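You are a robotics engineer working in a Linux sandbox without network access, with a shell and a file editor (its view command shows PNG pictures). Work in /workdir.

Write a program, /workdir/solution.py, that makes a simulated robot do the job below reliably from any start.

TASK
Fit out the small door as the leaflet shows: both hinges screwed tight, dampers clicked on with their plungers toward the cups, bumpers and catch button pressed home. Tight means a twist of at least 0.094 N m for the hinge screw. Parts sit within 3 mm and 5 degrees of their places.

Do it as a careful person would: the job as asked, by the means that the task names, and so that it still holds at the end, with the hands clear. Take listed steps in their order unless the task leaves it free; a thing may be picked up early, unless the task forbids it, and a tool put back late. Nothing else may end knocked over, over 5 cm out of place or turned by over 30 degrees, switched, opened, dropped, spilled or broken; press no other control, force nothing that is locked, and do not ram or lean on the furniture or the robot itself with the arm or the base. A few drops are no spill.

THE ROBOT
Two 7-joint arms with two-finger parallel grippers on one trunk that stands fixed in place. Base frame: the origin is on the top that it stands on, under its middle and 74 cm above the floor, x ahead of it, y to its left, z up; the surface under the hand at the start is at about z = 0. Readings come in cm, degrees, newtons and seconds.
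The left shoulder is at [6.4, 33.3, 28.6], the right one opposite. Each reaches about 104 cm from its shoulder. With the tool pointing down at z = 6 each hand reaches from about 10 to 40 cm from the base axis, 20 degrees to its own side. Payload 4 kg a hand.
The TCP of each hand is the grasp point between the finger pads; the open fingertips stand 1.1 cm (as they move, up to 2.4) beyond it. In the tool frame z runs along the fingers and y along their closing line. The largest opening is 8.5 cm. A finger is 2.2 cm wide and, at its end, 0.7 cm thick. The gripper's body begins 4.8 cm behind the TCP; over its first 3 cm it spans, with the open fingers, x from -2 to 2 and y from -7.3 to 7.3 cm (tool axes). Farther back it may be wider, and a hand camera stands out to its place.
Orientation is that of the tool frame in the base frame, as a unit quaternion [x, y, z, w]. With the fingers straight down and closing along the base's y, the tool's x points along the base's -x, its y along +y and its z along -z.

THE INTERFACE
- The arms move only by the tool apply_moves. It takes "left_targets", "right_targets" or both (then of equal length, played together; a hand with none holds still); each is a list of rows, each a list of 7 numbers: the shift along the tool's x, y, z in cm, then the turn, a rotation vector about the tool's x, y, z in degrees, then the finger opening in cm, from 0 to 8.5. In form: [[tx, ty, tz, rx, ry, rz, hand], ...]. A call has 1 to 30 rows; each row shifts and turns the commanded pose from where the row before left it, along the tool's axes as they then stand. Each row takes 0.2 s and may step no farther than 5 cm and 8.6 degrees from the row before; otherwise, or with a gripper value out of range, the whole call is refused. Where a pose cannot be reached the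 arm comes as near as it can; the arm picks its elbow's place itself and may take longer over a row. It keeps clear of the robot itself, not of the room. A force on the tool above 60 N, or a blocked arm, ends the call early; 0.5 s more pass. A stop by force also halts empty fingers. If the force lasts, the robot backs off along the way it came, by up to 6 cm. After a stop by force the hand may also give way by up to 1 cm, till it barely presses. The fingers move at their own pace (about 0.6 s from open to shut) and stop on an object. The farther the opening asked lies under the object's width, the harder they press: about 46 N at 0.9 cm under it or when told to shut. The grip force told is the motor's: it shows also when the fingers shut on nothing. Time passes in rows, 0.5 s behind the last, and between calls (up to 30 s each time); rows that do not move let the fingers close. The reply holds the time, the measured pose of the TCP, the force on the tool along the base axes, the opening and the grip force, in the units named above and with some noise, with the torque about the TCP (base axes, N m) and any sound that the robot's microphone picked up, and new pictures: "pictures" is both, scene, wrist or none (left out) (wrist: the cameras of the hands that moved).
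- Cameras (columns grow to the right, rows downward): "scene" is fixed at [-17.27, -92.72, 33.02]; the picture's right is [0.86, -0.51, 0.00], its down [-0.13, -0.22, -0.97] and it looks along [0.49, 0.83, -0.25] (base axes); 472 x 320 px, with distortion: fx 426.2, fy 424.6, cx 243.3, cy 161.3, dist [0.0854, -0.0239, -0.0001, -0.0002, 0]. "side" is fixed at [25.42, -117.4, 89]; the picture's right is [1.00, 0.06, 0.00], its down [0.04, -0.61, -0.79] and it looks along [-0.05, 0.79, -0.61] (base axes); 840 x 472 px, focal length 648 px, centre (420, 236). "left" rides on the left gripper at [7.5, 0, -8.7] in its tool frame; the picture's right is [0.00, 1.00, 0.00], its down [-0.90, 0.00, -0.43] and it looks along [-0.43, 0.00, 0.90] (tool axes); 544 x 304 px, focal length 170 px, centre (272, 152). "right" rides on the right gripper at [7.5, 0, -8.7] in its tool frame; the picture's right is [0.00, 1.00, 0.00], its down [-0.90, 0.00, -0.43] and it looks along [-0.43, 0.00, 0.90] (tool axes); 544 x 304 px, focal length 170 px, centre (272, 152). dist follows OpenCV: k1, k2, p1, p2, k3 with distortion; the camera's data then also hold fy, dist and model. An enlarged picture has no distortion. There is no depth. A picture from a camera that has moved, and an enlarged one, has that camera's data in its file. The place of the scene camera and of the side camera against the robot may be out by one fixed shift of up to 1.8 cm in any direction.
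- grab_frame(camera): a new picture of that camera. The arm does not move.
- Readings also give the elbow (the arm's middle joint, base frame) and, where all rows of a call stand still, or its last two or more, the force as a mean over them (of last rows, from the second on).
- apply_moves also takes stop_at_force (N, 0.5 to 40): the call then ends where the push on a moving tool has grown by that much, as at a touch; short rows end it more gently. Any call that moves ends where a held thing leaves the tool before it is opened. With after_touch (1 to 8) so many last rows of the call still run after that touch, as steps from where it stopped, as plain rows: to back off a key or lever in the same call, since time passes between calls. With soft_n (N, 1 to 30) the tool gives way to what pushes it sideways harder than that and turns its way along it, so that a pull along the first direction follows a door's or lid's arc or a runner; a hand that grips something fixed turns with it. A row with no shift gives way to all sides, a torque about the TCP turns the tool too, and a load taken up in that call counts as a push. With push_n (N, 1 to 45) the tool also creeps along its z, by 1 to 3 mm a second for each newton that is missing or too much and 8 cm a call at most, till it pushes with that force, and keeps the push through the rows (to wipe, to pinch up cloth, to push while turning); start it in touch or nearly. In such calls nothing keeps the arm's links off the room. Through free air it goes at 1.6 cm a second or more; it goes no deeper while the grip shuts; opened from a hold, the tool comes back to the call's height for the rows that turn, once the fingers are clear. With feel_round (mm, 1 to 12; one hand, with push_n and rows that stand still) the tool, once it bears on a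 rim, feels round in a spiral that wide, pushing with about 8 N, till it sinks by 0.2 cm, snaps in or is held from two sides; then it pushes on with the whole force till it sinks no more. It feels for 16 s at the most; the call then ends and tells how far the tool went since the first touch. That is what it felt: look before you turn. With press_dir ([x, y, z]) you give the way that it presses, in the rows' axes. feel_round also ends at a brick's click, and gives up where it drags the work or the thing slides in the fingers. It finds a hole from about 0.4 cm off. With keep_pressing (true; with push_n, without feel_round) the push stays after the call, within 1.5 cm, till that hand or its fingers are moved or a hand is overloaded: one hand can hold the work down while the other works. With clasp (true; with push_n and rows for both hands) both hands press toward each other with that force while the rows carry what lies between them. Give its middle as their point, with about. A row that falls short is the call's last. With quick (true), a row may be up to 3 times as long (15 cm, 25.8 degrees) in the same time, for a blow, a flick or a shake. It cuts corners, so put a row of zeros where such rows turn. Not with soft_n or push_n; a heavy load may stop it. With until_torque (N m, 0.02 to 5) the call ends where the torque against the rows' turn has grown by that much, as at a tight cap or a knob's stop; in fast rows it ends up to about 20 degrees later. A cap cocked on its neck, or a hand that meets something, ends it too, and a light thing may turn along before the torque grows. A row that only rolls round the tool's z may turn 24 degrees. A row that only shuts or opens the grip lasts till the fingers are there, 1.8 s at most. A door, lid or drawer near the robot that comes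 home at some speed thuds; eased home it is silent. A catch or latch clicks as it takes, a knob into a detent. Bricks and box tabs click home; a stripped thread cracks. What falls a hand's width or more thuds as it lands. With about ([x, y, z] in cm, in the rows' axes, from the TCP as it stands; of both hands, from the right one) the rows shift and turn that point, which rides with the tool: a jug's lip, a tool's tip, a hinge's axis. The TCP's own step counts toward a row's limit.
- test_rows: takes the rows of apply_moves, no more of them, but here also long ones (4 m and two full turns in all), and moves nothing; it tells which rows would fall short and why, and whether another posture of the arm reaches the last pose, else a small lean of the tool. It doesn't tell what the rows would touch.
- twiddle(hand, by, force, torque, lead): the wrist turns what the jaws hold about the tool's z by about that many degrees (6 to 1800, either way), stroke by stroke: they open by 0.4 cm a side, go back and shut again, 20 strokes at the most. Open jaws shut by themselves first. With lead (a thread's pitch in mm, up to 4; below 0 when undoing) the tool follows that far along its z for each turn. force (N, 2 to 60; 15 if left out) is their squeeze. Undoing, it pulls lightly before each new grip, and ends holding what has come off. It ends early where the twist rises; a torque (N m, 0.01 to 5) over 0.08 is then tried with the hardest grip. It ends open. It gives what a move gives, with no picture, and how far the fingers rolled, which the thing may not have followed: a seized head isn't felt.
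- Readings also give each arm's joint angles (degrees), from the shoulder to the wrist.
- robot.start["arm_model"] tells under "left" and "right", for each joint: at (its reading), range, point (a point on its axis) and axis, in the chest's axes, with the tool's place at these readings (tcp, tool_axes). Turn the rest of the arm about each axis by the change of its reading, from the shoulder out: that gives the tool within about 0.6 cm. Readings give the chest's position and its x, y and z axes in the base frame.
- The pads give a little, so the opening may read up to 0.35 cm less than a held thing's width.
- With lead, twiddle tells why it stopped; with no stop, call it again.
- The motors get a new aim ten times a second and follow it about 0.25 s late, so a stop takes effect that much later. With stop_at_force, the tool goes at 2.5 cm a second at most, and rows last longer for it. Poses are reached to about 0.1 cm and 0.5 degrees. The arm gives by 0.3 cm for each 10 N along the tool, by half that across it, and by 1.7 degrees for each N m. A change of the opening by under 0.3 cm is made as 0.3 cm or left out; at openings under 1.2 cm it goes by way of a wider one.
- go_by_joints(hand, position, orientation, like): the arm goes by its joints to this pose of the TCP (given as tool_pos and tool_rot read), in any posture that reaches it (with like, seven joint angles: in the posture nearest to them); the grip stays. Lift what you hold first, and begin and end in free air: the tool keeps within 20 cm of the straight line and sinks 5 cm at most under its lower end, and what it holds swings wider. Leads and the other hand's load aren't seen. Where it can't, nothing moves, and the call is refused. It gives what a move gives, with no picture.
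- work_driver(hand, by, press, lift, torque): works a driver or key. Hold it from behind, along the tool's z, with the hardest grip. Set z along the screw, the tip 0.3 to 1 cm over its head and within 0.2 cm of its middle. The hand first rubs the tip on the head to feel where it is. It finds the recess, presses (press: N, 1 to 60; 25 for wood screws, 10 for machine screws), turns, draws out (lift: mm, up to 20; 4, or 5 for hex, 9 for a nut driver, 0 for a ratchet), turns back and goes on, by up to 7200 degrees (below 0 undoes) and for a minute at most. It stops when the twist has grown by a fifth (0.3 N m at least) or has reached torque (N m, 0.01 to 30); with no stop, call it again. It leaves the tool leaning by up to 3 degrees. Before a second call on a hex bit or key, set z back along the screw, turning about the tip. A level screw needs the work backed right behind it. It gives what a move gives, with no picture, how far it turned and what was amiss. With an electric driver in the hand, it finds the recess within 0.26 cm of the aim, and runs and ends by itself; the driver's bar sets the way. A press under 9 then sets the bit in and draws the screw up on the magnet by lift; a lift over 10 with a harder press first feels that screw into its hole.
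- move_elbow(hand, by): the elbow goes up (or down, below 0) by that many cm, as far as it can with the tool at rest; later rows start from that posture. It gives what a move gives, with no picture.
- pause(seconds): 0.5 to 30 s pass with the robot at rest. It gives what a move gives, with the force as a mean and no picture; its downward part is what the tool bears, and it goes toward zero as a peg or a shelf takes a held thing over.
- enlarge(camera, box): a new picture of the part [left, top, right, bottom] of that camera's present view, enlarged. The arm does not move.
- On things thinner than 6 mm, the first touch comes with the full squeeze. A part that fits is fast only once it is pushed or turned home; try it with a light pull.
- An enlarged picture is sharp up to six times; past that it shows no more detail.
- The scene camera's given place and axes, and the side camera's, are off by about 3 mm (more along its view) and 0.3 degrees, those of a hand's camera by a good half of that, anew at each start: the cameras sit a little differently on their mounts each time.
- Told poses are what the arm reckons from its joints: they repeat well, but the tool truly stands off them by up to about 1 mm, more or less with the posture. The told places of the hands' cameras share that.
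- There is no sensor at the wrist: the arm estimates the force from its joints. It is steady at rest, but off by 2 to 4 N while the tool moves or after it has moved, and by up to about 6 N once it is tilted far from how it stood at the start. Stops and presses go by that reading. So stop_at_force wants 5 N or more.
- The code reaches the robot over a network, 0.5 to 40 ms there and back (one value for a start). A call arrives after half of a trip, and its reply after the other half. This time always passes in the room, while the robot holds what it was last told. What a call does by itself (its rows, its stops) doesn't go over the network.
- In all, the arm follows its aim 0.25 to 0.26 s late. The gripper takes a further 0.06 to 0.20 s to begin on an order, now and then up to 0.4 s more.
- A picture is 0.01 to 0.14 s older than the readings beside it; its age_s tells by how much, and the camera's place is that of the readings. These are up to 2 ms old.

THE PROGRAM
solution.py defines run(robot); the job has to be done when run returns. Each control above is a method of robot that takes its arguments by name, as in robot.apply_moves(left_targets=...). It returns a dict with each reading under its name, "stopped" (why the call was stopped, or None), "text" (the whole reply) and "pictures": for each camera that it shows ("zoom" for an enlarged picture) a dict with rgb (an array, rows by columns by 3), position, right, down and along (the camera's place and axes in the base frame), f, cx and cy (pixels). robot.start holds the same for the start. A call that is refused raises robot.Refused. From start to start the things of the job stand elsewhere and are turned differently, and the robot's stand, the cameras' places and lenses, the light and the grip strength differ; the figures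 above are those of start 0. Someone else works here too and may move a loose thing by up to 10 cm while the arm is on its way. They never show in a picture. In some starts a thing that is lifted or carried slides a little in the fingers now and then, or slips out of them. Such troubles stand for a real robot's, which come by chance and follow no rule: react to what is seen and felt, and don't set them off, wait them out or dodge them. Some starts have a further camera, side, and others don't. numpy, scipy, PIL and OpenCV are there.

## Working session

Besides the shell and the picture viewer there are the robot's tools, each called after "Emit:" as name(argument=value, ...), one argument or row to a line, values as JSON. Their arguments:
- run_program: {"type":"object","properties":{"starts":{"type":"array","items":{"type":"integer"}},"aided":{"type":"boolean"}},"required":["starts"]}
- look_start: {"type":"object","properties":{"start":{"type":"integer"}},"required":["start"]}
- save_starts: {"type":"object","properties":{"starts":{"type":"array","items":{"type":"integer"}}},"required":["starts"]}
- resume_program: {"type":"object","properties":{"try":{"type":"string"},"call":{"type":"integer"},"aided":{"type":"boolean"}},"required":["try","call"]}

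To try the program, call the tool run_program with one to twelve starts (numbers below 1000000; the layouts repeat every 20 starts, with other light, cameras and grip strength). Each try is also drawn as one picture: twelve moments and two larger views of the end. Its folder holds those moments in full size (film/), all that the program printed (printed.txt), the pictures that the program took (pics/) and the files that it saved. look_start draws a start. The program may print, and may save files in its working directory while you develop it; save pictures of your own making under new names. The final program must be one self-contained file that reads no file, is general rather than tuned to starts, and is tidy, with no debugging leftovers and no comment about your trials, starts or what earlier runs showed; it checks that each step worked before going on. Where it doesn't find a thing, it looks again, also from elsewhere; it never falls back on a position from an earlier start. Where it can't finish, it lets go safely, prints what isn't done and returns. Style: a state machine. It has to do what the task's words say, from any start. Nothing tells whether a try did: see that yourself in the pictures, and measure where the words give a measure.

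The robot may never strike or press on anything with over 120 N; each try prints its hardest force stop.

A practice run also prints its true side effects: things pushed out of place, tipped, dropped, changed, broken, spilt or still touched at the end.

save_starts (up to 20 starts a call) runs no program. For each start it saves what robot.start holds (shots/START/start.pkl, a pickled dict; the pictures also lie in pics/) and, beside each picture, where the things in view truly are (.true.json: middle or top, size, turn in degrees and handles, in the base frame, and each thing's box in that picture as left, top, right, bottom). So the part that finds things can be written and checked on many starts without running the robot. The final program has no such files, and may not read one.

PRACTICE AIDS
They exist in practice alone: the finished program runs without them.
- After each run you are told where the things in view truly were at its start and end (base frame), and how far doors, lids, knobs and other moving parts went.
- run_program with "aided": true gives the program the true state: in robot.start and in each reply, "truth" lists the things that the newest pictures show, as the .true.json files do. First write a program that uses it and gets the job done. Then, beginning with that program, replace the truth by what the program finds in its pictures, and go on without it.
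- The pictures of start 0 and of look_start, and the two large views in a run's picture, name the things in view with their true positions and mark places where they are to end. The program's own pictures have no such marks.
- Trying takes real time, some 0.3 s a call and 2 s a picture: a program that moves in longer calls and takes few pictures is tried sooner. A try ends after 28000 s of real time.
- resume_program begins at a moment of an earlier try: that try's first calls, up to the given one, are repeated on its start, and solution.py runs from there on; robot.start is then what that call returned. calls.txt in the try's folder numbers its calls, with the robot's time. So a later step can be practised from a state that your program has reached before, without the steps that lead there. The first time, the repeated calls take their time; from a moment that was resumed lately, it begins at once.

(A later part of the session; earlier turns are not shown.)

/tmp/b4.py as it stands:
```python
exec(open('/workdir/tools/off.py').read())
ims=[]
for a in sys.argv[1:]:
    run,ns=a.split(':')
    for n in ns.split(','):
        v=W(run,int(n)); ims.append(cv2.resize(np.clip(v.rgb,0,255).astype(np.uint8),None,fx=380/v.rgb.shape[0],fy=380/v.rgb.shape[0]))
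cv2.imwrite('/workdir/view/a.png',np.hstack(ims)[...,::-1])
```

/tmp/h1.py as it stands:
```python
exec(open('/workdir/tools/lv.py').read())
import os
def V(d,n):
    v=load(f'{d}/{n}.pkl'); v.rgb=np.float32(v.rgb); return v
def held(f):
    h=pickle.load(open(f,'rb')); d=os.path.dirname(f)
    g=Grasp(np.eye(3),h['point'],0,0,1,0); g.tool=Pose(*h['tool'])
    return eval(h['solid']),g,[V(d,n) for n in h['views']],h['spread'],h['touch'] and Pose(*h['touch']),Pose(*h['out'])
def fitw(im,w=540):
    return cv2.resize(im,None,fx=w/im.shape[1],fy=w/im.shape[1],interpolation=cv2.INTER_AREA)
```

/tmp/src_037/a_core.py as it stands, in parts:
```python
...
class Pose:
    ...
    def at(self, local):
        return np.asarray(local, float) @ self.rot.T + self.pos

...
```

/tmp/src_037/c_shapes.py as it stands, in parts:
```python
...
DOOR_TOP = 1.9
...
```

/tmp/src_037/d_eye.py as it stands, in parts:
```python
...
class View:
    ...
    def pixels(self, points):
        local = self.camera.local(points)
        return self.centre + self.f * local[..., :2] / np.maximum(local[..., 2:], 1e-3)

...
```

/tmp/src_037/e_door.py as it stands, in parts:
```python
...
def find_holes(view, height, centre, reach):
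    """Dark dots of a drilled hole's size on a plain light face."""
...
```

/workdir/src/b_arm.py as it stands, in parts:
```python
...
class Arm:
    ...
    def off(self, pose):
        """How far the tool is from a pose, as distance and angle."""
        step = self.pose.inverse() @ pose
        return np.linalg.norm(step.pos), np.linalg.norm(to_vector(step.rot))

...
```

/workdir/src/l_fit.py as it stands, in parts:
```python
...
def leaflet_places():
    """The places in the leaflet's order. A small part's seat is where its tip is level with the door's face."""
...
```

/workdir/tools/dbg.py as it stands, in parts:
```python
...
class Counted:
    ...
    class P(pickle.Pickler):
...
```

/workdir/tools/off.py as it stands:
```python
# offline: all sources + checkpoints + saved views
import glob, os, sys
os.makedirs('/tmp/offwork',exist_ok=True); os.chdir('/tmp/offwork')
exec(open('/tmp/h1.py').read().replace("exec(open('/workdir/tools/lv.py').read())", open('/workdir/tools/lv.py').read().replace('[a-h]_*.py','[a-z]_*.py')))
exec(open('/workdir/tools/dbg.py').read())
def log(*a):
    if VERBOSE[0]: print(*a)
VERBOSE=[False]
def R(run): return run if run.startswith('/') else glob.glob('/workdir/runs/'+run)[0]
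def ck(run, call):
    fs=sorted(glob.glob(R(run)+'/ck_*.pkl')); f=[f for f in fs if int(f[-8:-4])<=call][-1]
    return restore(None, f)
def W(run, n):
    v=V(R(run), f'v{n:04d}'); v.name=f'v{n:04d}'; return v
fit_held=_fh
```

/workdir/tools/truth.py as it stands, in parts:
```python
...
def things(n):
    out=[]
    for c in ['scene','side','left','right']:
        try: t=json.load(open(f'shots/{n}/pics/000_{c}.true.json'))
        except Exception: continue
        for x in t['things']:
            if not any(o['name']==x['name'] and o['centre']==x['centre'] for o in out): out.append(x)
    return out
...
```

Emit:
run_program(
  starts=[86,91,102,103,105,107],
)

```text
start 86: the program ran to its end; ended at 1954 s after 1682 calls; force stops 0; side effects: none; picture: runs/038_start86/film.png
truly, at the start (base frame, cm): small door middle [25.7, -1.2, 1.0], turned -12.0 degrees; soft-close hinge middle [34.8, 33.2, 2.4], turned -79.0 degrees; soft-close hinge middle [36.4, 24.9, 2.4], turned -79.0 degrees; clip-on damper middle [25.0, 31.2, 3.7], turned -79.0 degrees; clip-on damper middle [26.6, 23.0, 3.7], turned -79.0 degrees; hinge screw middle [18.3, -22.5, 0.3], turned -96.0 degrees; hinge screw middle [25.5, -39.0, 0.3], turned -95.0 degrees; hinge screw middle [18.1, -23.9, 0.3], turned 82.0 degrees; hinge screw middle [18.0, -41.5, 0.3], turned -92.0 degrees; push-in bumper middle [28.8, -22.5, 2.3], turned -90.0 degrees; push-in bumper middle [32.1, -31.7, 0.6], turned 101.0 degrees; catch button middle [28.8, -15.7, 0.8], turned -167.0 degrees; electric cross screwdriver middle [43.0, -27.4, 15.9], turned -104.0 degrees; cross screwdriver middle [41.1, -35.7, 10.1], turned -104.0 degrees; way bar (green end pushed in: it drives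 in; red: o middle [42.6, -27.2, 10.8], slid to 0.5 (shut -0.5, open 0.5); electric cross screwdriver shaft middle [43.1, -27.3, 5.5], turned to 0.0 degrees (shut 0.0, open 360.0)
truly, at the end (base frame, cm): small door middle [26.0, -1.6, 1.0], turned -12.0 degrees; soft-close hinge middle [15.2, -11.1, 2.2], turned -12.0 degrees; soft-close hinge middle [31.9, -14.7, 2.2], turned -10.0 degrees; clip-on damper middle [31.8, -15.6, 4.0], turned -10.0 degrees; clip-on damper middle [15.0, -12.0, 4.0], turned -12.0 degrees; hinge screw middle [30.2, -10.8, 1.6], turned -141.0 degrees; hinge screw middle [34.9, -11.8, 1.6], turned 39.0 degrees; hinge screw middle [18.3, -8.2, 1.6], turned -130.0 degrees; push-in bumper middle [15.7, 10.2, 1.8], turned -99.0 degrees; push-in bumper middle [40.1, 4.9, 1.8], turned 36.0 degrees; catch button middle [28.8, -15.7, 0.8], turned -167.0 degrees; screw board middle [26.0, -27.5, 1.1], turned -90.0 degrees; way bar (green end pushed in: it drives in; red: o middle [42.4, -27.2, 10.8], slid to 0.5 (shut -0.5, open 0.5); electric cross screwdriver shaft middle [42.9, -27.3, 5.5], turned to -8378.4 degrees (shut 0.0, open 360.0); electric cross screwdriver middle [42.8, -27.4, 15.9], turned -103.0 degrees; tool block middle [42.0, -31.4, 3.5], turned -103.0 degrees
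truly, parts that move: way bar (green end pushed in: it drives in; red: o slides from -5 (shut) to 5 (open) mm: 5 at the start, 5 to 5 on the way, 5 at the end; electric cross screwdriver shaft turns from 0 (shut) to 360 (open) degrees: 0 at the start, -8378.4 to 0 on the way, -8378.4 at the end
fit: the screw slipped out of the fingers
fit: the screw slipped out of the fingers
pick: the catch button can't be grasped where it seems to be
pick: the catch button can't be grasped where it seems to be
pick: the catch button can't be grasped where it seems to be
pick: the catch button can't be grasped where it seems to be
pick: the catch button can't be grasped where it seems to be
pick: the catch button can't be grasped where it seems to be
pick: the catch button can't be grasped where it seems to be
pick: the catch button can't be grasped where it seems to be
pick: the catch button can't be grasped where it seems to be
pick: the catch button can't be grasped where it seems to be
Not done: catch button 1

start 91: the program ran to its end; ended at 986 s after 771 calls; force stops 0; side effects: none; picture: runs/038_start91/film.png
truly, at the start (base frame, cm): small door middle [29.8, 0.5, 1.0], turned -83.0 degrees; soft-close hinge middle [31.7, 33.7, 2.4], turned -85.0 degrees; soft-close hinge middle [32.4, 25.3, 2.4], turned -85.0 degrees; clip-on damper middle [21.7, 32.8, 3.7], turned -85.0 degrees; clip-on damper middle [22.5, 24.4, 3.7], turned -85.0 degrees; hinge screw middle [17.8, -40.7, 0.3], turned -153.0 degrees; hinge screw middle [11.4, -40.7, 0.3], turned -147.0 degrees; hinge screw middle [14.0, -24.7, 0.3], turned 112.0 degrees; push-in bumper middle [27.4, -18.4, 0.6], turned 30.0 degrees; push-in bumper middle [20.5, -37.2, 0.6], turned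 157.0 degrees; catch button middle [29.8, -23.4, 0.8], turned -174.0 degrees; cross screwdriver middle [34.7, -31.9, 10.1], turned -88.0 degrees; electric cross screwdriver middle [34.2, -23.4, 15.9], turned -88.0 degrees; door leaflet middle [55.1, -1.9, 13.3], turned -90.0 degrees; way bar (green end pushed in: it drives in; red: o middle [33.8, -23.4, 10.8], slid to 0.5 (shut -0.5, open 0.5); electric cross screwdriver shaft middle [34.3, -23.3, 5.5], turned to 0.0 degrees (shut 0.0, open 360.0)
truly, at the end (base frame, cm): small door middle [29.6, 0.4, 1.0], turned -83.0 degrees; soft-close hinge middle [19.2, -9.5, 2.1], turned -83.0 degrees; soft-close hinge middle [17.0, 7.2, 2.1], turned -82.0 degrees; clip-on damper middle [21.7, 32.8, 3.7], turned -85.0 degrees; clip-on damper middle [22.5, 24.4, 3.7], turned -85.0 degrees; hinge screw middle [20.8, 5.4, 2.7], turned -177.0 degrees; hinge screw middle [12.9, -31.6, 0.3], turned 175.0 degrees; push-in bumper middle [27.4, -18.4, 0.6], turned 30.0 degrees; push-in bumper middle [20.5, -37.2, 0.6], turned 157.0 degrees; catch button middle [29.8, -23.4, 0.8], turned -174.0 degrees; screw board middle [21.0, -27.5, 1.1], turned -90.0 degrees; tool block middle [34.5, -27.5, 3.5], turned -88.0 degrees; cross screwdriver middle [34.7, -31.9, 10.1], turned -88.0 degrees; electric cross screwdriver shaft middle [34.3, -23.3, 5.5], turned to 0.0 degrees (shut 0.0, open 360.0); way bar (green end pushed in: it drives in; red: o middle [33.8, -23.4, 10.8], slid to 0.5 (shut -0.5, open 0.5); electric cross screwdriver middle [34.2, -23.4, 15.9], turned -88.0 degrees
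truly, parts that move: way bar (green end pushed in: it drives in; red: o slides from -5 (shut) to 5 (open) mm: 5 at the start, 5 to 5 on the way, 5 at the end; electric cross screwdriver shaft turns from 0 (shut) to 360 (open) degrees: 0 at the start, 0 to 0 on the way, 0 at the end
pick: the screw is not where it was
pick: the left arm finds no way
pick: the left arm finds no way
pick: the left hand met something
pick: the left arm finds no way
pick: the left hand met something
pick: the left arm finds no way
pick: the right hand met something
pick: the left hand met something
pick: the left hand met something
pick: the right hand met something
pick: the left hand met something
Not done: screw 4, screw 1, screw 2, screw 3, damper 1, damper 2, bumper 1, bumper 2, catch button 1

start 102: the program ran to its end; ended at 1306 s after 1101 calls; force stops 0; side effects: dr screw3 is still touched; picture: runs/038_start102/film.png
truly, at the start (base frame, cm): small door middle [28.5, -0.7, 1.0], turned -96.0 degrees; soft-close hinge middle [42.2, 35.5, 2.4], turned -88.0 degrees; soft-close hinge middle [42.5, 27.1, 2.4], turned -88.0 degrees; clip-on damper middle [32.2, 35.3, 3.7], turned -88.0 degrees; clip-on damper middle [32.4, 26.9, 3.7], turned -88.0 degrees; hinge screw middle [17.7, -26.7, 0.3], turned 71.0 degrees; hinge screw middle [22.8, -42.9, 0.3], turned -99.0 degrees; hinge screw middle [19.2, -30.0, 0.3], turned 28.0 degrees; hinge screw middle [24.1, -38.5, 0.3], turned -159.0 degrees; push-in bumper middle [32.6, -29.0, 0.6], turned -84.0 degrees; push-in bumper middle [28.8, -27.5, 2.3], turned -90.0 degrees; catch button middle [28.8, -32.5, 2.3], turned -90.0 degrees; electric cross screwdriver middle [42.6, -26.0, 15.9], turned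 -85.0 degrees; cross screwdriver middle [43.4, -34.5, 10.1], turned -85.0 degrees; way bar (green end pushed in: it drives in; red: o middle [42.1, -26.0, 10.8], slid to 0.5 (shut -0.5, open 0.5); electric cross screwdriver shaft middle [42.6, -25.9, 5.5], turned to 0.0 degrees (shut 0.0, open 360.0)
truly, at the end (base frame, cm): small door middle [28.7, -0.1, 1.0], turned -97.0 degrees; soft-close hinge middle [18.2, 9.8, 2.1], turned -98.0 degrees; soft-close hinge middle [16.2, -7.0, 2.1], turned -99.0 degrees; clip-on damper middle [32.2, 35.3, 3.7], turned -88.0 degrees; clip-on damper middle [32.4, 26.9, 3.7], turned -88.0 degrees; hinge screw middle [22.0, 11.7, 2.8], turned 174.0 degrees; hinge screw middle [21.5, 6.9, 2.8], turned -146.0 degrees; hinge screw middle [20.1, -4.9, 4.6], turned 100.0 degrees; hinge screw middle [20.0, -5.2, 2.7], turned -80.0 degrees; push-in bumper middle [32.6, -29.0, 0.6], turned -84.0 degrees; push-in bumper middle [28.8, -27.5, 2.3], turned -90.0 degrees; catch button middle [28.8, -32.5, 2.3], turned -90.0 degrees; screw board middle [26.0, -27.5, 1.1], turned -90.0 degrees; way bar (green end pushed in: it drives in; red: o middle [42.1, -26.0, 10.8], slid to 0.5 (shut -0.5, open 0.5); electric cross screwdriver shaft middle [42.6, -25.9, 5.5], turned to 0.0 degrees (shut 0.0, open 360.0); electric cross screwdriver middle [42.6, -26.0, 15.9], turned -85.0 degrees
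truly, parts that move: way bar (green end pushed in: it drives in; red: o slides from -5 (shut) to 5 (open) mm: 5 at the start, 5 to 5 on the way, 5 at the end; electric cross screwdriver shaft turns from 0 (shut) to 360 (open) degrees: 0 at the start, 0 to 0 on the way, 0 at the end
fit: the screw slipped out of the fingers
seek: the left arm was held up on its way
pick: the screw is not where it was
pick: the screw is not where it was
pick: the screw is not where it was
pick: the screw is not where it was
pick: the screw is not where it was
pick: the screw is not where it was
fit: the right hand met something
fit: the right hand met something
fit: the left hand met something
fit: the left hand met something
Not done: screw 3, screw 4, screw 1, screw 2, damper 1, damper 2, bumper 1, bumper 2, catch button 1

start 103: the program ran to its end; ended at 2218 s after 1911 calls; force stops 1, the hardest at 60 N; side effects: none; picture: runs/038_start103/film.png
truly, at the start (base frame, cm): small door middle [27.3, -0.6, 1.0], turned -92.0 degrees; soft-close hinge middle [36.4, 31.8, 2.4], turned -106.0 degrees; soft-close hinge middle [34.2, 23.7, 2.4], turned -106.0 degrees; clip-on damper middle [26.8, 34.5, 3.7], turned -106.0 degrees; clip-on damper middle [24.5, 26.4, 3.7], turned -106.0 degrees; hinge screw middle [15.6, -22.5, 0.3], turned -125.0 degrees; hinge screw middle [17.7, -26.0, 0.3], turned -85.0 degrees; hinge screw middle [17.3, -34.0, 0.3], turned 83.0 degrees; hinge screw middle [20.5, -37.1, 0.3], turned 65.0 degrees; push-in bumper middle [32.9, -23.5, 0.6], turned -103.0 degrees; push-in bumper middle [28.8, -27.5, 2.3], turned -90.0 degrees; catch button middle [28.8, -32.5, 2.3], turned -90.0 degrees; electric cross screwdriver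 middle [42.9, -26.6, 15.9], turned -80.0 degrees; cross screwdriver middle [44.4, -35.0, 10.1], turned -80.0 degrees; way bar (green end pushed in: it drives in; red: o middle [42.4, -26.6, 10.8], slid to 0.5 (shut -0.5, open 0.5); electric cross screwdriver shaft middle [42.9, -26.5, 5.5], turned to 0.0 degrees (shut 0.0, open 360.0)
truly, at the end (base frame, cm): small door middle [27.4, -0.4, 1.0], turned -92.0 degrees; soft-close hinge middle [16.1, 8.5, 2.2], turned -92.0 degrees; soft-close hinge middle [15.5, -8.5, 2.2], turned -92.0 degrees; clip-on damper middle [15.3, 8.5, 4.0], turned -92.0 degrees; clip-on damper middle [14.3, -8.5, 4.0], turned -92.0 degrees; hinge screw middle [19.7, 10.8, 1.6], turned -18.0 degrees; hinge screw middle [19.5, 6.0, 1.6], turned 138.0 degrees; hinge screw middle [19.1, -6.2, 1.6], turned -44.0 degrees; hinge screw middle [19.0, -11.0, 1.6], turned 22.0 degrees; push-in bumper middle [36.3, -13.2, 1.8], turned -103.0 degrees; push-in bumper middle [37.2, 11.8, 1.8], turned 97.0 degrees; catch button middle [36.7, -0.7, 1.8], turned -85.0 degrees; cross screwdriver middle [44.4, -35.0, 10.1], turned -80.0 degrees; electric cross screwdriver middle [42.7, -26.6, 15.9], turned -81.0 degrees; way bar (green end pushed in: it drives in; red: o middle [42.3, -26.7, 10.8], slid to 0.5 (shut -0.5, open 0.5); hinge board middle [31.8, 28.7, 1.7], turned -106.0 degrees
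truly, parts that move: way bar (green end pushed in: it drives in; red: o slides from -5 (shut) to 5 (open) mm: 5 at the start, 5 to 5 on the way, 5 at the end; electric cross screwdriver shaft turns from 0 (shut) to 360 (open) degrees: 0 at the start, -8193.2 to 0 on the way, -8193.2 at the end
pick: the screw slipped out of the fingers
fit: the screw slipped out of the fingers
pick: the screw did not come between the fingers
pick: the screw is not where it was
fit: the damper does not go in
fit: the bumper slipped out of the fingers
The door is fitted out.

start 105: the program ran to its end; ended at 2079 s after 1953 calls; force stops 0; side effects: dr screw4 is still touched; picture: runs/038_start105/film.png
truly, at the start (base frame, cm): small door middle [36.2, -1.8, 1.0], turned -90.0 degrees; soft-close hinge middle [42.9, 33.4, 2.2], turned -115.0 degrees; soft-close hinge middle [33.7, 25.9, 2.4], turned -107.0 degrees; clip-on damper middle [26.6, 36.9, 3.7], turned -107.0 degrees; clip-on damper middle [24.1, 28.9, 3.7], turned -107.0 degrees; hinge screw middle [17.4, -33.5, 0.3], turned 75.0 degrees; hinge screw middle [21.1, -37.8, 0.3], turned -71.0 degrees; hinge screw middle [22.5, -41.8, 0.3], turned -24.0 degrees; hinge screw middle [18.7, -25.0, 0.3], turned 69.0 degrees; push-in bumper middle [32.4, -26.3, 0.6], turned 171.0 degrees; push-in bumper middle [20.0, -18.7, 0.6], turned -127.0 degrees; catch button middle [27.7, -39.2, 0.8], turned -148.0 degrees; electric cross screwdriver middle [44.6, -24.4, 15.9], turned -104.0 degrees; cross screwdriver middle [42.6, -32.7, 10.1], turned -104.0 degrees; way bar (green end pushed in: it drives in; red: o middle [44.2, -24.3, 10.8], slid to 0.5 (shut -0.5, open 0.5); electric cross screwdriver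 shaft middle [44.7, -24.4, 5.5], turned to 0.0 degrees (shut 0.0, open 360.0)
truly, at the end (base frame, cm): small door middle [36.0, -1.6, 1.0], turned -90.0 degrees; soft-close hinge middle [24.4, 7.0, 2.1], turned -90.0 degrees; soft-close hinge middle [24.3, -10.0, 2.1], turned -90.0 degrees; clip-on damper middle [26.5, 36.9, 3.7], turned -107.0 degrees; clip-on damper middle [24.1, 28.9, 3.7], turned -107.0 degrees; hinge screw middle [21.1, -37.8, 0.3], turned -71.0 degrees; hinge screw middle [27.8, 9.5, 4.6], turned -16.0 degrees; push-in bumper middle [32.4, -26.3, 0.6], turned 171.0 degrees; catch button middle [27.7, -39.2, 0.8], turned -148.0 degrees; hinge board middle [31.4, 31.0, 1.7], turned -107.0 degrees; cross screwdriver middle [42.6, -32.7, 10.1], turned -104.0 degrees; door leaflet middle [62.6, -0.8, 13.3], turned -90.0 degrees; screw board middle [26.0, -27.5, 1.1], turned -90.0 degrees; way bar (green end pushed in: it drives in; red: o middle [44.2, -24.3, 10.8], slid to 0.5 (shut -0.5, open 0.5); electric cross screwdriver shaft middle [44.7, -24.4, 5.5], turned to 0.0 degrees (shut 0.0, open 360.0); electric cross screwdriver middle [44.6, -24.4, 15.9], turned -104.0 degrees
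truly, parts that move: way bar (green end pushed in: it drives in; red: o slides from -5 (shut) to 5 (open) mm: 5 at the start, 5 to 5 on the way, 5 at the end; electric cross screwdriver shaft turns from 0 (shut) to 360 (open) degrees: 0 at the start, 0 to 0 on the way, 0 at the end
fit: the hinge does not go in
pick: the hinge slipped out of the fingers
fit: the place of hinge 2 is not to be seen
fit: the place of hinge 2 is not to be seen
fit: the place of hinge 2 is not to be seen
fit: the place of hinge 2 is not to be seen
fit: the place of hinge 2 is not to be seen
fit: the place of hinge 2 is not to be seen
fit: the screw slipped out of the fingers
find: 1 of the parts (screw, bumper, catch button) not found
find: 1 of the parts (screw, bumper, catch button) not found
fit: the left hand met something
Not done: screw 1, screw 2, screw 3, screw 4, damper 1, damper 2, bumper 1, bumper 2, catch button 1

start 107: the program ran to its end; ended at 1669 s after 1292 calls; force stops 0; side effects: fit tools power is still touched; picture: runs/038_start107/film.png
truly, at the start (base frame, cm): small door middle [37.6, 1.4, 1.0], turned -93.0 degrees; soft-close hinge middle [37.8, 34.3, 2.4], turned -89.0 degrees; soft-close hinge middle [37.9, 25.9, 2.4], turned -89.0 degrees; clip-on damper middle [27.8, 34.1, 3.7], turned -89.0 degrees; clip-on damper middle [27.9, 25.7, 3.7], turned -89.0 degrees; hinge screw middle [21.6, -38.7, 0.3], turned 109.0 degrees; hinge screw middle [16.8, -30.2, 0.3], turned -29.0 degrees; hinge screw middle [25.7, -38.2, 0.3], turned -84.0 degrees; hinge screw middle [16.3, -23.7, 0.3], turned -154.0 degrees; push-in bumper middle [28.0, -37.1, 0.6], turned -15.0 degrees; push-in bumper middle [24.4, -17.6, 0.6], turned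 -136.0 degrees; catch button middle [28.8, -32.5, 2.3], turned -90.0 degrees; electric cross screwdriver middle [42.1, -22.8, 15.9], turned -101.0 degrees; cross screwdriver middle [40.6, -31.2, 10.1], turned -101.0 degrees; way bar (green end pushed in: it drives in; red: o middle [41.7, -22.7, 10.8], slid to 0.5 (shut -0.5, open 0.5); electric cross screwdriver shaft middle [42.2, -22.8, 5.5], turned to 0.0 degrees (shut 0.0, open 360.0)
truly, at the end (base frame, cm): small door middle [41.5, -4.2, 5.6], turned -89.0 degrees; soft-close hinge middle [30.0, -12.0, 9.5], turned -89.0 degrees; soft-close hinge middle [29.6, 4.1, 4.2], turned -89.0 degrees; clip-on damper middle [27.8, 34.1, 3.7], turned -89.0 degrees; clip-on damper middle [27.9, 25.7, 3.7], turned -89.0 degrees; hinge screw middle [33.2, 1.7, 4.3], turned 178.0 degrees; hinge screw middle [33.5, -9.9, 8.2], turned -37.0 degrees; hinge screw middle [33.6, -14.1, 10.8], turned 1.0 degrees; hinge screw middle [33.1, 6.2, 2.8], turned -10.0 degrees; push-in bumper middle [28.0, -37.1, 0.6], turned -15.0 degrees; push-in bumper middle [24.4, -17.6, 0.6], turned -136.0 degrees; catch button middle [28.8, -32.5, 2.3], turned -90.0 degrees; electric cross screwdriver middle [34.2, -10.1, 23.3], turned -87.0 degrees; way bar (green end pushed in: it drives in; red: o middle [33.6, -10.3, 18.3], slid to 0.5 (shut -0.5, open 0.5); electric cross screwdriver shaft middle [34.1, -10.6, 13.0], turned to -14537.6 degrees (shut 0.0, open 360.0); cross screwdriver middle [40.6, -32.1, 10.1], turned -99.0 degrees
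truly, parts that move: way bar (green end pushed in: it drives in; red: o slides from -5 (shut) to 5 (open) mm: 5 at the start, 5 to 5 on the way, 5 at the end; electric cross screwdriver shaft turns from 0 (shut) to 360 (open) degrees: 0 at the start, -14537.6 to 0 on the way, -14537.6 at the end
pick: the hinge slipped out of the fingers
fit: the place of hinge 1 is not to be seen
fit: the place of hinge 1 is not to be seen
pick: the screw did not come between the fingers
drive: screw 3 is not tight
drive: screw 3 is not tight
drive: screw 3 is not tight
drive: screw 3 is not tight
drive: screw 3 is not tight
drive: screw 3 is not tight
drive: screw 3 is not tight
drive: the place of screw 3 is not to be seen
Not done: screw 3, screw 4, damper 1, damper 2, bumper 1, bumper 2, catch button 1
```

```bash
cd /workdir; python3 tools/undef.py; n=$(grep -n "STATE DRIVE screw 3" runs/038_start107/log.txt | head -1 | sed 's/.*\[\([0-9]*\) .*/\1/'); echo $n; W=230 tools/lg 038_start107 $((n-50)) $((n+60)) | sed 's/ | (.*//' 
```

```text
undefined: []
unused: []
long lines: 4 lines 2632
1099
[1050 1259s] feel right [ 42.11 -22.87 20.3 ] -> None
[1052 1261s] grip right 4.22 [ 0.7 -0.7 -1.3]
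[1053 1265s] lifted gap 4.22
[1053 1265s] STATE DRIVE screw 1
[1059 1270s] = find_bit (v1059 [ 0.04 -0.01 19.68]) -> [ 0.16 0.13 19.68]
[1065 1272s] = fit_seated_hinge (v1065 [30.03 10.18 2.15]y175.9t0.0 ) -> ([29.81 10.13 2.15]y177.0t0.0 0.29)
[1065 1272s] = fit_standing (. [29.94 12.53 3.35]y177.0t0.0 v1065) -> ([29.95 12.54 3.35]y177.0t0.0 0.32)
[1072 1277s] feel right [29.95 12.56 23.9 ] -> None
[1073 1298s] stopped work_driver the twist has grown
[1073 1298s] heard: click
[1073 1298s] driver [29.83 12.57 21.88] F [ 1.6 -0.8 -6.8] gap 4.22 ['heard: click', 'turned: 0.0', 'stopped: the twist has grown']
[1076 1302s] STATE DRIVE screw 2
[1082 1304s] = find_bit (v1082 [ 0.16 0.13 19.68]) -> [ 0.18 0.11 19.68]
[1088 1306s] = fit_seated_hinge (v1088 [29.81 10.13 2.15]y177.0t0.0 ) -> ([29.82 10.17 2.15]y178.0t0.0 0.37)
[1088 1306s] = fit_standing (. [29.73 7.77 3.35]y178.0t0.0 v1088) -> ([29.68 7.71 3.35]y177.9t0.0 0.29)
[1095 1311s] feel right [29.68 7.73 23.9 ] -> None
[1096 1335s] stopped work_driver the twist has grown
[1096 1335s] heard: click
[1096 1335s] driver [29.67 7.68 21.88] F [ 0.3 1.2 -6.5] gap 4.22 ['heard: click', 'turned: 0.0', 'stopped: the twist has grown']
[1099 1338s] STATE DRIVE screw 3
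[1105 1342s] = find_bit (v1105 [ 0.18 0.11 19.68]) -> [ 0.28 0.03 19.68]
[1111 1344s] = fit_seated_hinge (v1111 [29.07 -6.86 2.15]y178.9t0.0 ) -> ([29.11 -6.79 2.15]y178.1t0.0 0.28)
[1111 1344s] = fit_standing (. [29.19 -4.4 3.35]y178.1t0.0 v1111) -> ([29.2 -4.44 3.35]y178.1t0.0 0.28)
[1118 1349s] feel right [29.2 -4.43 23.9 ] -> None
[1119 1369s] stopped work_driver the twist has grown
[1119 1369s] heard: click
[1119 1369s] driver [29.18 -4.2 22.39] F [ 0.8 -2.2 -6.6] gap 4.22 ['heard: click', 'turned: 0.0', 'stopped: the twist has grown']
[1122 1373s] TROUBLE screw 3 is not tight
[1122 1373s] STATE DRIVE screw 3
[1128 1376s] = find_bit (v1128 [ 0.28 0.03 19.68]) -> [ 0.3 -0.01 19.68]
[1134 1378s] = fit_seated_hinge (v1134 [29.11 -6.79 2.15]y178.1t0.0 ) -> ([29.09 -6.79 2.15]y178.0t0.0 0.28)
[1134 1378s] = fit_standing (. [29.17 -4.39 3.35]y178.0t0.0 v1134) -> ([29.23 -4.39 3.35]y178.0t0.0 0.21)
[1134 1378s] = fit_standing (. [29.17 -4.39 3. ]y178.0t0.0 v1134) -> ([29.23 -4.41 3. ]y178.0t0.0 0.22)
[1134 1378s] = fit_standing (. [29.17 -4.39 2.65]y178.0t0.0 v1134) -> ([29.22 -4.42 2.65]y178.0t0.0 0.23)
[1134 1378s] = fit_standing (. [29.17 -4.39 2.3 ]y178.0t0.0 v1134) -> ([29.22 -4.44 2.3 ]y178.1t0.0 0.23)
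[1141 1384s] feel right [29.22 -4.42 22.85] -> None
[1142 1440s] stopped work_driver the twist has grown
[1142 1440s] heard: click, click
[1142 1440s] driver [29.12 -3.95 22.37] F [ 2.7 0.2 -7. ] gap 4.22 ['heard: click, click', 'turned: 0.0', 'stopped: the twist has grown']
[1145 1443s] TROUBLE screw 3 is not tight
[1145 1443s] STATE DRIVE screw 3
[1151 1446s] = find_bit (v1151 [ 0.3 -0.01 19.68]) -> [ 0.44 0.03 19.68]
[1157 1448s] = fit_seated_hinge (v1157 [29.09 -6.79 2.15]y178.0t0.0 ) -> ([29.14 -6.82 2.15]y178.2t0.0 0.35)
[1157 1448s] = fit_standing (. [29.22 -4.42 3.35]y178.2t0.0 v1157) -> ([29.22 -4.4 3.35]y178.2t0.0 0.23)
[1157 1448s] = fit_standing (. [29.22 -4.42 3. ]y178.2t0.0 v1157) -> ([29.22 -4.42 3. ]y178.2t0.0 0.23)
[1157 1448s] = fit_standing (. [29.22 -4.42 2.65]y178.2t0.0 v1157) -> ([29.21 -4.43 2.65]y178.2t0.0 0.25)
[1157 1448s] = fit_standing (. [29.22 -4.42 2.3 ]y178.2t0.0 v1157) -> ([29.21 -4.45 2.3 ]y178.2t0.0 0.25)
```

```bash
cd /workdir; grep -n "STATE FIT screw" runs/038_start107/log.txt | cut -c1-50; grep "tug" runs/038_start107/log.txt | awk '{printf "%s%s ", $1,$NF}'; echo; grep "TROUBLE" runs/038_start107/log.txt | head -5
```

```text
104:[508 638s] STATE FIT screw 1 cpu 55
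135:[638 810s] STATE FIT screw 2 cpu 66
183:[826 1024s] STATE FIT screw 3 cpu 75
222:[971 1194s] STATE FIT screw 4 cpu 82
[543True [680False [695False [717False [737True [862False [876False [888True [1015False [1027False [1037True 
[214 358s] TROUBLE the hinge slipped out of the fingers
[261 392s] TROUBLE the place of hinge 1 is not to be seen
[285 404s] TROUBLE the place of hinge 1 is not to be seen
[454 558s] TROUBLE the screw did not come between the fingers
[1122 1373s] TROUBLE screw 3 is not tight
```

```bash
cd /workdir; W=200 tools/lg 038_start107 1158 1300 | sed 's/ | (.*//' | grep -v "fit_standing\|STATE\|heard: click$\|stopped work"; python3 /tmp/b4.py 038_start107:1088,1111,1134,1157
```

```text
[1164 1453s] feel right [29.21 -4.41 23.2 ] -> None
[1165 1489s] driver [29.13 -4.28 22.98] F [ 1.1 -0.7 -7.2] gap 4.22 ['heard: click', 'turned: 0.0', 'stopped: the twist has grown']
[1168 1492s] TROUBLE screw 3 is not tight
[1174 1495s] = find_bit (v1174 [ 0.44 0.03 19.67]) -> [ 0.44 0.01 19.67]
[1180 1497s] = fit_seated_hinge (v1180 [29.14 -6.82 2.15]y178.2t0.0 ) -> ([29.13 -6.83 2.15]y177.9t0.0 0.29)
[1187 1502s] feel right [29.22 -4.42 23.2 ] -> None
[1188 1525s] driver [29.43 -4.13 22.97] F [ 0.8 0.2 -5.7] gap 4.22 ['heard: click', 'turned: 0.0', 'stopped: the twist has grown']
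[1191 1528s] TROUBLE screw 3 is not tight
[1197 1531s] = find_bit (v1197 [ 0.44 0.01 19.67]) -> [ 0.44 -0.01 19.67]
[1203 1533s] = fit_seated_hinge (v1203 [29.13 -6.83 2.15]y177.9t0.0 ) -> ([29.13 -6.82 2.15]y178.2t0.0 0.32)
[1210 1538s] feel right [29.21 -4.41 23.9 ] -> None
[1211 1559s] driver [28.91 -3.83 22.96] F [-0.5 0.4 -7.6] gap 4.22 ['heard: click', 'turned: 0.0', 'stopped: the twist has grown']
[1214 1563s] TROUBLE screw 3 is not tight
[1220 1565s] = find_bit (v1220 [ 0.44 -0.01 19.67]) -> [ 0.44 -0.01 19.67]
[1226 1567s] = fit_seated_hinge (v1226 [29.13 -6.82 2.15]y178.2t0.0 ) -> ([29.08 -6.82 2.15]y177.9t0.0 0.28)
[1233 1573s] feel right [29.16 -4.41 23.55] -> None
[1234 1601s] driver [28.86 -4.21 22.97] F [-0.9 -1.4 -6.9] gap 4.22 ['heard: click', 'turned: 0.0', 'stopped: the twist has grown']
[1237 1604s] TROUBLE screw 3 is not tight
[1243 1607s] = find_bit (v1243 [ 0.44 -0.01 19.67]) -> [ 0.5 0.03 19.67]
[1249 1609s] = fit_seated_hinge (v1249 [29.08 -6.82 2.15]y177.9t0.0 ) -> ([29.09 -6.8 2.15]y178.1t0.0 0.33)
[1257 1615s] feel right [29.17 -4.39 23.55] -> None
[1258 1653s] driver [29.44 -5.34 21.87] F [ 2. -1.2 -6.7] gap 4.22 ['turned: 0.0', 'stopped: it turns freely and follows no thread']
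[1261 1656s] TROUBLE screw 3 is not tight
[1267 1659s] = find_bit (v1267 [ 0.5 0.03 19.67]) -> [ 0.26 0.21 19.67]
[1273 1661s] = fit_seated_hinge (v1273 [29.09 -6.8 2.15]y178.1t0.0 ) -> ([28.7 -7.72 2.15]y178.7t0.0 0.05)
[1278 1664s] = fit_seated_hinge (v1278 [29.09 -6.8 2.15]y178.1t0.0 ) -> ([30.2 -7.67 2.15]y-172.7t0.0 0.03)
[1283 1667s] = fit_door (v1283 [37.65 1.32 1.9 ]y-92.9t0.0 ) -> [42.15 0.55 1.9 ]y-88.4t0.0
[1288 1669s] = fit_seated_hinge (v1288 [34.25 -8.21 2.15]y-177.5t0.0 ) -> ([34.6 -8.68 2.15]y-175.4t0.0 0.03)
[1288 1669s] TROUBLE the place of screw 3 is not to be seen
```

View /workdir/view/a.png

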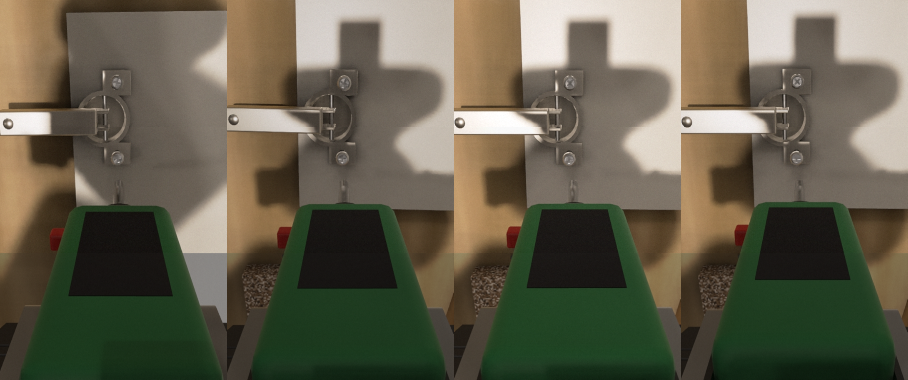

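```bash
cd /workdir; W=190 tools/lg 038_start105 150 1960 | sed 's/ | (.*//' | awk '$3=="feel" {printf "f%s ", $NF; next} /identify_small.*None/ {printf "n "; next} /STATE FIND/ {next} {print}' | cut -c1-260 | tail -n +3 | head -90
```

```text
[171 248s] = identify_small ((v0164 v0171) [ 22.44 -41.92 0. ] .) -> screw80@[ 21.99 -42.21 0.48]y32.7t80.0
[179 258s] = identify_small ((v0175 v0179) [ 18.54 -25.13 0. ] .) -> screw80@[ 18.17 -25.2 0.48]y12.5t80.0
[179 258s] STATE PICK hinge 1
[179 258s] > pick (left hinge@[46. 31.93 1.82]y154.7t3.6 Fw1.5c0.0) lean [ 1. 3. -0.] yaw 155 spare [2.]
[186 270s] = refit (hinge@[46. 31.93 1.82]y154.7t3.6 v0186 .) -> 0.74
fNone [195 279s] grip left 1.6 [-0.9 -0.7 -0.7]
[196 280s] lifted gap 1.6
[196 280s] STATE FIT hinge 1
[215 291s] = fit_door (v0215 [36.09 -1.8 1.9 ]y-90.4t0.0 ) -> [36.09 -1.8 1.9 ]y-90.4t0.0
[220 294s] = held (v0200 v0220) shift [ 0.05 -0.04 0.21] turn [-0.35 2.14 0.15] score 0.32
f1.22 f1.24 f1.23 f1.20 f1.23 f1.21 f1.23 f1.26 f1.21 f0.49 f1.21 f1.32 f1.20 f1.21 f1.33 f0.42 f1.22 f0.37 f1.35 [386 413s] TROUBLE the hinge does not go in
[386 413s] STATE FIT hinge 1
[405 422s] = fit_door (v0405 [36.15 -1.74 1.9 ]y-90.4t0.0 ) -> [35.98 -1.64 1.9 ]y-90.5t0.0
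[410 426s] = held (v0390 v0410) shift [ 0.06 -0.02 -0.15] turn [-0.22 -5.9 0.26] score 0.38
f0.01 [427 439s] = sink -> [24.13 6.94 5. ]y-0.2t176.1
[432 442s] = fit_seated_hinge (v0432 [28. 6.99 2.15]y179.5t0.0 ()) -> ([27.91 7.09 2.15]y179.5t0.0 0.35)
[432 442s] STATE PICK hinge 2
[432 442s] > pick (left hinge@[36.92 24.89 2.44]y162.7t3.0 Fw1.5c0.0) lean [-1. -3. 0.] yaw 163 spare [2.]
[437 447s] = refit (hinge@[36.92 24.89 2.44]y162.7t3.0 v0437 .) -> 0.79
fNone [446 456s] grip left 1.6 [ 0.3 -0.7 -1.4]
[447 457s] stopped apply_moves stopped in row 4 (left hand): the held thing left the tool; the commanded pose is now the measured one
[447 457s] TROUBLE the hinge slipped out of the fingers
[447 457s] STATE SEEK hinge 2
[455 462s] = identify_large ((v0451 v0455) [33.41 26.03 2.2 ] .) -> hinge@[36.86 24.94 2.47]y162.7t3.1
[455 462s] STATE PICK hinge 2
[455 462s] > pick (right hinge@[36.86 24.94 2.47]y162.7t3.1 Fw1.5c0.0) lean [-1. -3. 0.] yaw 163 spare [2.]
[462 476s] = refit (hinge@[36.86 24.94 2.47]y162.7t3.1 v0462 .) -> 0.78
fNone [471 486s] grip right 1.6 [-0.4 -0.7 1.4]
[472 487s] lifted gap 1.6
[472 487s] STATE FIT hinge 2
[492 499s] = fit_door (v0492 [36.03 -1.58 1.9 ]y-90.5t0.0 ) -> [36.03 -1.66 1.9 ]y-90.5t0.0
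[497 503s] TROUBLE the place of hinge 2 is not to be seen
[497 503s] STATE FIT hinge 2
[516 511s] = fit_door (v0516 [36.03 -1.66 1.9 ]y-90.5t0.0 ) -> [36.03 -1.68 1.9 ]y-90.4t0.0
[521 515s] TROUBLE the place of hinge 2 is not to be seen
[521 515s] STATE SET_DOWN hinge 2
f0.09 [536 527s] STATE SEEK hinge 2
[547 543s] = identify_large ((v0543 v0547) [30.53 -0.28 1.9 ] .) -> hinge@[35.01 -1.74 3.12]y162.4t1.0
[547 543s] STATE PICK hinge 2
[547 543s] > pick (right hinge@[35.01 -1.74 3.12]y162.4t1.0 Fw1.5c0.0) lean [-1. 1. 0.] yaw 162 spare [2.]
[554 555s] = refit (hinge@[35.01 -1.74 3.12]y162.4t1.0 v0554 .) -> 0.36
fNone [563 564s] grip right 1.6 [ 0.4 -0.8 2. ]
[564 566s] lifted gap 1.6
[564 566s] STATE FIT hinge 2
[583 575s] = fit_door (v0583 [36.03 -1.68 1.9 ]y-90.4t0.0 ) -> [36.03 -1.68 1.9 ]y-90.4t0.0
[588 578s] TROUBLE the place of hinge 2 is not to be seen
[588 578s] STATE FIT hinge 2
[607 587s] = fit_door (v0607 [36.03 -1.68 1.9 ]y-90.4t0.0 ) -> [36.05 -1.67 1.9 ]y-90.4t0.0
[612 590s] TROUBLE the place of hinge 2 is not to be seen
[612 590s] STATE SET_DOWN hinge 2
f-0.07 [628 603s] STATE SEEK hinge 2
[638 615s] = identify_large ((v0634 v0638) [30.61 -0.24 1.9 ] .) -> hinge@[34.87 -1.65 3.17]y162.0t1.0
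[638 615s] STATE PICK hinge 2
[638 615s] > pick (right hinge@[34.87 -1.65 3.17]y162.0t1.0 Fw1.5c0.0) lean [-0. 1. 0.] yaw 162 spare [2.]
[646 629s] = refit (hinge@[34.87 -1.65 3.17]y162.0t1.0 v0646 .) -> 0.33
fNone [655 639s] grip right 1.6 [ 1.1 -1.1 -1.1]
[656 640s] lifted gap 1.6
[656 640s] STATE FIT hinge 2
[675 650s] = fit_door (v0675 [36.05 -1.67 1.9 ]y-90.4t0.0 ) -> [36.05 -1.67 1.9 ]y-90.4t0.0
[680 653s] TROUBLE the place of hinge 2 is not to be seen
[680 653s] STATE FIT hinge 2
[699 662s] = fit_door (v0699 [36.05 -1.67 1.9 ]y-90.4t0.0 ) -> [36.05 -1.67 1.9 ]y-90.4t0.0
[704 665s] TROUBLE the place of hinge 2 is not to be seen
[704 665s] STATE SET_DOWN hinge 2
f0.27 [719 677s] STATE SEEK hinge 2
[729 690s] = identify_large ((v0725 v0729) [30.6 -0.29 1.9 ] .) -> hinge@[34.39 -1.34 3.9 ]y162.9t15.7
[729 690s] STATE PICK hinge 2
[729 690s] > pick (right hinge@[34.39 -1.34 3.9 ]y162.9t15.7 Fw1.5c0.0) lean [-1. 5. 0.] yaw 162 spare [1.96]
[737 704s] = refit (hinge@[34.39 -1.34 3.9 ]y162.9t15.7 v0737 .) -> 0.40
fNone [746 714s] grip right 1.6 [ 0.4 -0.1 1. ]
[747 715s] lifted gap 1.6
[747 715s] STATE FIT hinge 2
[756 721s] = held (v0751 v0756) shift [-0.04 0.04 0.08] turn [ 0.84 0.33 -0.67] score 0.41
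fNone [772 732s] = sink -> [24.97 -9.98 4.91]y-0.9t159.7
[776 736s] = fit_seated_hinge (v0776 [ 27.92 -10.07 2.15]y179.6t0.0 ()) -> ([ 27.92 -10.16 2.15]y179.7t0.0 0.40)
[776 736s] STATE PICK screw 1
[776 736s] > pick (right screw80@[ 21.99 -42.21 0.48]y32.7t80.0 Mw0.9c0.5) lean [-16. 25. 0.] yaw 33 spare [1.16]
[781 745s] = refit (screw80@[ 21.99 -42.21 0.48]y32.7t80.0 v0781 .) -> 0.90
fNone [791 754s] grip right 0.87 [-0.5 1.7 8.5]
[792 755s] lifted gap 0.87
[792 755s] STATE SET_DOWN screw 1
f0.02 [809 786s] STATE SEEK screw 1
[820 805s] = identify_small ((v0816 v0820) [35.83 -1.59 1.9 ] .) -> screw80@[34.97 -1.49 2.38]y1.4t80.0
[820 805s] STATE PICK screw 1
[820 805s] > pick (right screw80@[34.97 -1.49 2.38]y1.4t80.0 Pw0.5c-0.1) lean [ 0. -0. 0.] yaw 1 spare [2.]
[829 825s] = refit (screw80@[34.97 -1.49 2.38]y1.4t80.0 v0829 .) -> 0.81
f-0.00 [840 834s] grip right 0.39 [-0.6 0.7 -1.1]
[841 835s] lifted gap 0.39
[841 835s] STATE PASS_OVER screw 1
[851 850s] = fit_offered (screw80@[35.09 -1.58 2.38]y0.3t80.0 [33. 3.99 11.04]y-65.9t64.8 (v0848 v0851) .) -> ([33.07 4.18 11.01]y-65.1t65.2 0.23)
```

```bash
cd /workdir; ls runs/038_start105/v04[7-9]*.png runs/038_start105/v02[01]*.png | xargs -n1 basename | tr '\n' ' '; ls runs/038_start107/v02[3-9]*.png | xargs -n1 basename | tr '\n' ' '; sed -n 1,96p src/e_door.py
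```

```text
v0200.png v0205.png v0210.png v0215.png v0477.png v0482.png v0487.png v0492.png v0497.png v0241.png v0246.png v0251.png v0256.png v0261.png v0265.png v0270.png v0275.png v0280.png v0285.png 

# ----------------------------------------------------------------------------- the door

def grey(rgb):
    return np.asarray(rgb, np.float32).mean(2)


def find_holes(view, height, centre, reach):
    """Dark dots of a drilled hole's size on a plain light face."""
    plan = Plan(view, height, centre, reach, np.clip(0.7 / view.scale(np.r_[centre[:2], height]), 0.02, 0.06))
    light = grey(plan.rgb)
    radius = HOLE_RADIUS / plan.step
    ratio = light / np.maximum(cv2.morphologyEx(light, cv2.MORPH_CLOSE, disc(1.7 * radius)), 1.0)
    count, _, stats, centres = cv2.connectedComponentsWithStats(((ratio < 0.68) & plan.seen).astype(np.uint8))
    holes, half = [], int(2.2 * radius) + 1
    rows, columns = np.mgrid[-half:half + 1, -half:half + 1]
    for (_, _, width, tall, area), (column, row) in zip(stats[1:], centres[1:]):
        c, r = int(round(column)), int(round(row))
        window = np.s_[max(r - half, 0):r + half + 1, max(c - half, 0):c + half + 1]
        if not 0.45 < area / (np.pi * radius ** 2) < 1.7 or max(width, tall) > 3.2 * radius \
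                or ratio[window].shape != rows.shape or not plan.seen[window].all():
            continue
        away = np.hypot(columns + c - column, rows + r - row) / radius
        if np.percentile(ratio[window][(away > 1.6) & (away < 2.2)], 10) < 0.85:
            continue
        weight = np.clip((0.88 - ratio[window]) / 0.35, 0, 1) * (away < 1.6)
        holes.append(plan.point(c + (weight * columns).sum() / weight.sum(), r + (weight * rows).sum() / weight.sum()))
    return np.array(holes).reshape(-1, 3)


def fit_flat(model, seen):
    """The level pose that lays model points onto seen ones."""
    a, b = model - model.mean(0), seen - seen.mean(0)
    rot = rot_z(np.degrees(np.arctan2(np.sum(a[:, 0] * b[:, 1] - a[:, 1] * b[:, 0]), np.sum(a[:, :2] * b[:, :2]))))
    return Pose(seen.mean(0) - rot @ model.mean(0), rot)


def pair_up(expected, seen, within):
    """Indices of expected points and of the seen ones that lie near them."""
    if len(seen) == 0:
        return np.zeros(0, int), np.zeros(0, int)
    apart = np.linalg.norm(expected[:, None, :2] - seen[None, :, :2], axis=2)
    found = np.nonzero(apart.min(1) < within)[0]
    return found, apart.argmin(1)[found]


def match_door(holes, least=5, within=0.4):
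    """The door's pose from the pattern of its holes, or None."""
    best, best_score = None, least - 1.0
    spans = np.linalg.norm(holes[:, None] - holes[None], axis=2)
    for i in range(len(DOOR_HOLES)):
        for j in range(i):
            span = np.linalg.norm(DOOR_HOLES[i] - DOOR_HOLES[j])
            for pair in np.argwhere(np.abs(spans - span) < within) if span > 10 else ():
                guess = fit_flat(DOOR_HOLES[[i, j]], holes[pair])
                ours, theirs = pair_up(guess.at(DOOR_HOLES), holes, within)
                if len(ours) >= least and np.ptp(DOOR_HOLES[ours, 1]) > 1:
                    door = fit_flat(DOOR_HOLES[ours], holes[theirs])
                    score = len(ours) - np.linalg.norm(door.at(DOOR_HOLES[ours]) - holes[theirs], axis=1).mean()
                    if score > best_score:
                        best, best_score = door, score
    return best


def calibrate(views, door):
    """A camera's mount and the door's pose, from views of the door's holes out of several tool poses."""
    sights = []
    for view in views:
        holes = find_holes(view, door.pos[2], door.pos, 19.0)
        ours, theirs = pair_up(door.at(DOOR_HOLES), holes, 0.9)
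        if len(ours):
            sights.append((view, DOOR_HOLES[ours], view.pixels(holes[theirs])))
    if len(sights) < 3:
        raise Failed("too few views of the door's holes")

    def unpack(x):
        return Pose(x[:3], from_vector(x[3:6])), Pose(door.pos + x[6:9], rot_z(door.yaw + x[9]))

    def misses(x):
        mount, placed = unpack(x)
        out = [x[:3] / 0.15, x[3:6] / 0.18, x[8:9] / 0.1]
        for view, model, pixels in sights:
            view.camera = view.told @ mount
            miss = (view.on_plane(pixels, placed.pos[2]) - placed.at(model))[:, :2]
            out += [(miss - miss.mean(0)).ravel() / 0.04, miss.mean(0) / 0.04]
        return np.concatenate(out)

    fit = least_squares(misses, np.zeros(10), loss="soft_l1", f_scale=2.0)
    return (*unpack(fit.x), 0.04 * np.sqrt(np.mean(fit.fun[7:] ** 2)))


def whiteness(view, door):
    """The colour that the door's white face has in a view."""
    face = view.cover([door.at(corners(span(13.0), (-5.0, 8.0), (0.0,)))]) & view.unhidden
    return np.median(view.tones[face], axis=0)[1:]
```

```bash
cd /workdir; cat > /tmp/c5.py <<'E'
exec(open('/workdir/tools/off.py').read())
ims=[]; P=leaflet_places()
for run,c,k,ns in (('038_start105',472,1,(482,487,497)),('038_start107',240,0,(246,251,261))):
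    job=ck(run,c); door=job.things['door'].pose; marks=door.at(P[k].marks)
    for n in ns:
        v=W(run,n); h=find_holes(v,DOOR_TOP,marks.mean(0),4.5); print(n,marks[:,:2].ravel(),h[:,:2].ravel())
        im=np.clip(v.rgb,0,255).astype(np.uint8).copy()
        for q in v.pixels(marks): cv2.circle(im,tuple(np.round(q).astype(int)),22,(255,0,0),2)
        ims.append(cv2.resize(im,None,fx=420/im.shape[0],fy=420/im.shape[0],interpolation=cv2.INTER_AREA))
cv2.imwrite('/workdir/view/a.png',np.hstack(ims)[...,::-1])
E
python3 /tmp/c5.py
```

```text
482 [ 27.88  -7.61  27.84 -12.41] [27.91 -7.68]
487 [ 27.88  -7.61  27.84 -12.41] [ 27.9  -12.47]
497 [ 27.88  -7.61  27.84 -12.41] [ 27.87 -12.46]
246 [29.93 12.67 29.69  7.87] [29.94 12.68]
251 [29.93 12.67 29.69  7.87] [29.92 12.67]
261 [29.93 12.67 29.69  7.87] [29.92 12.67]
```

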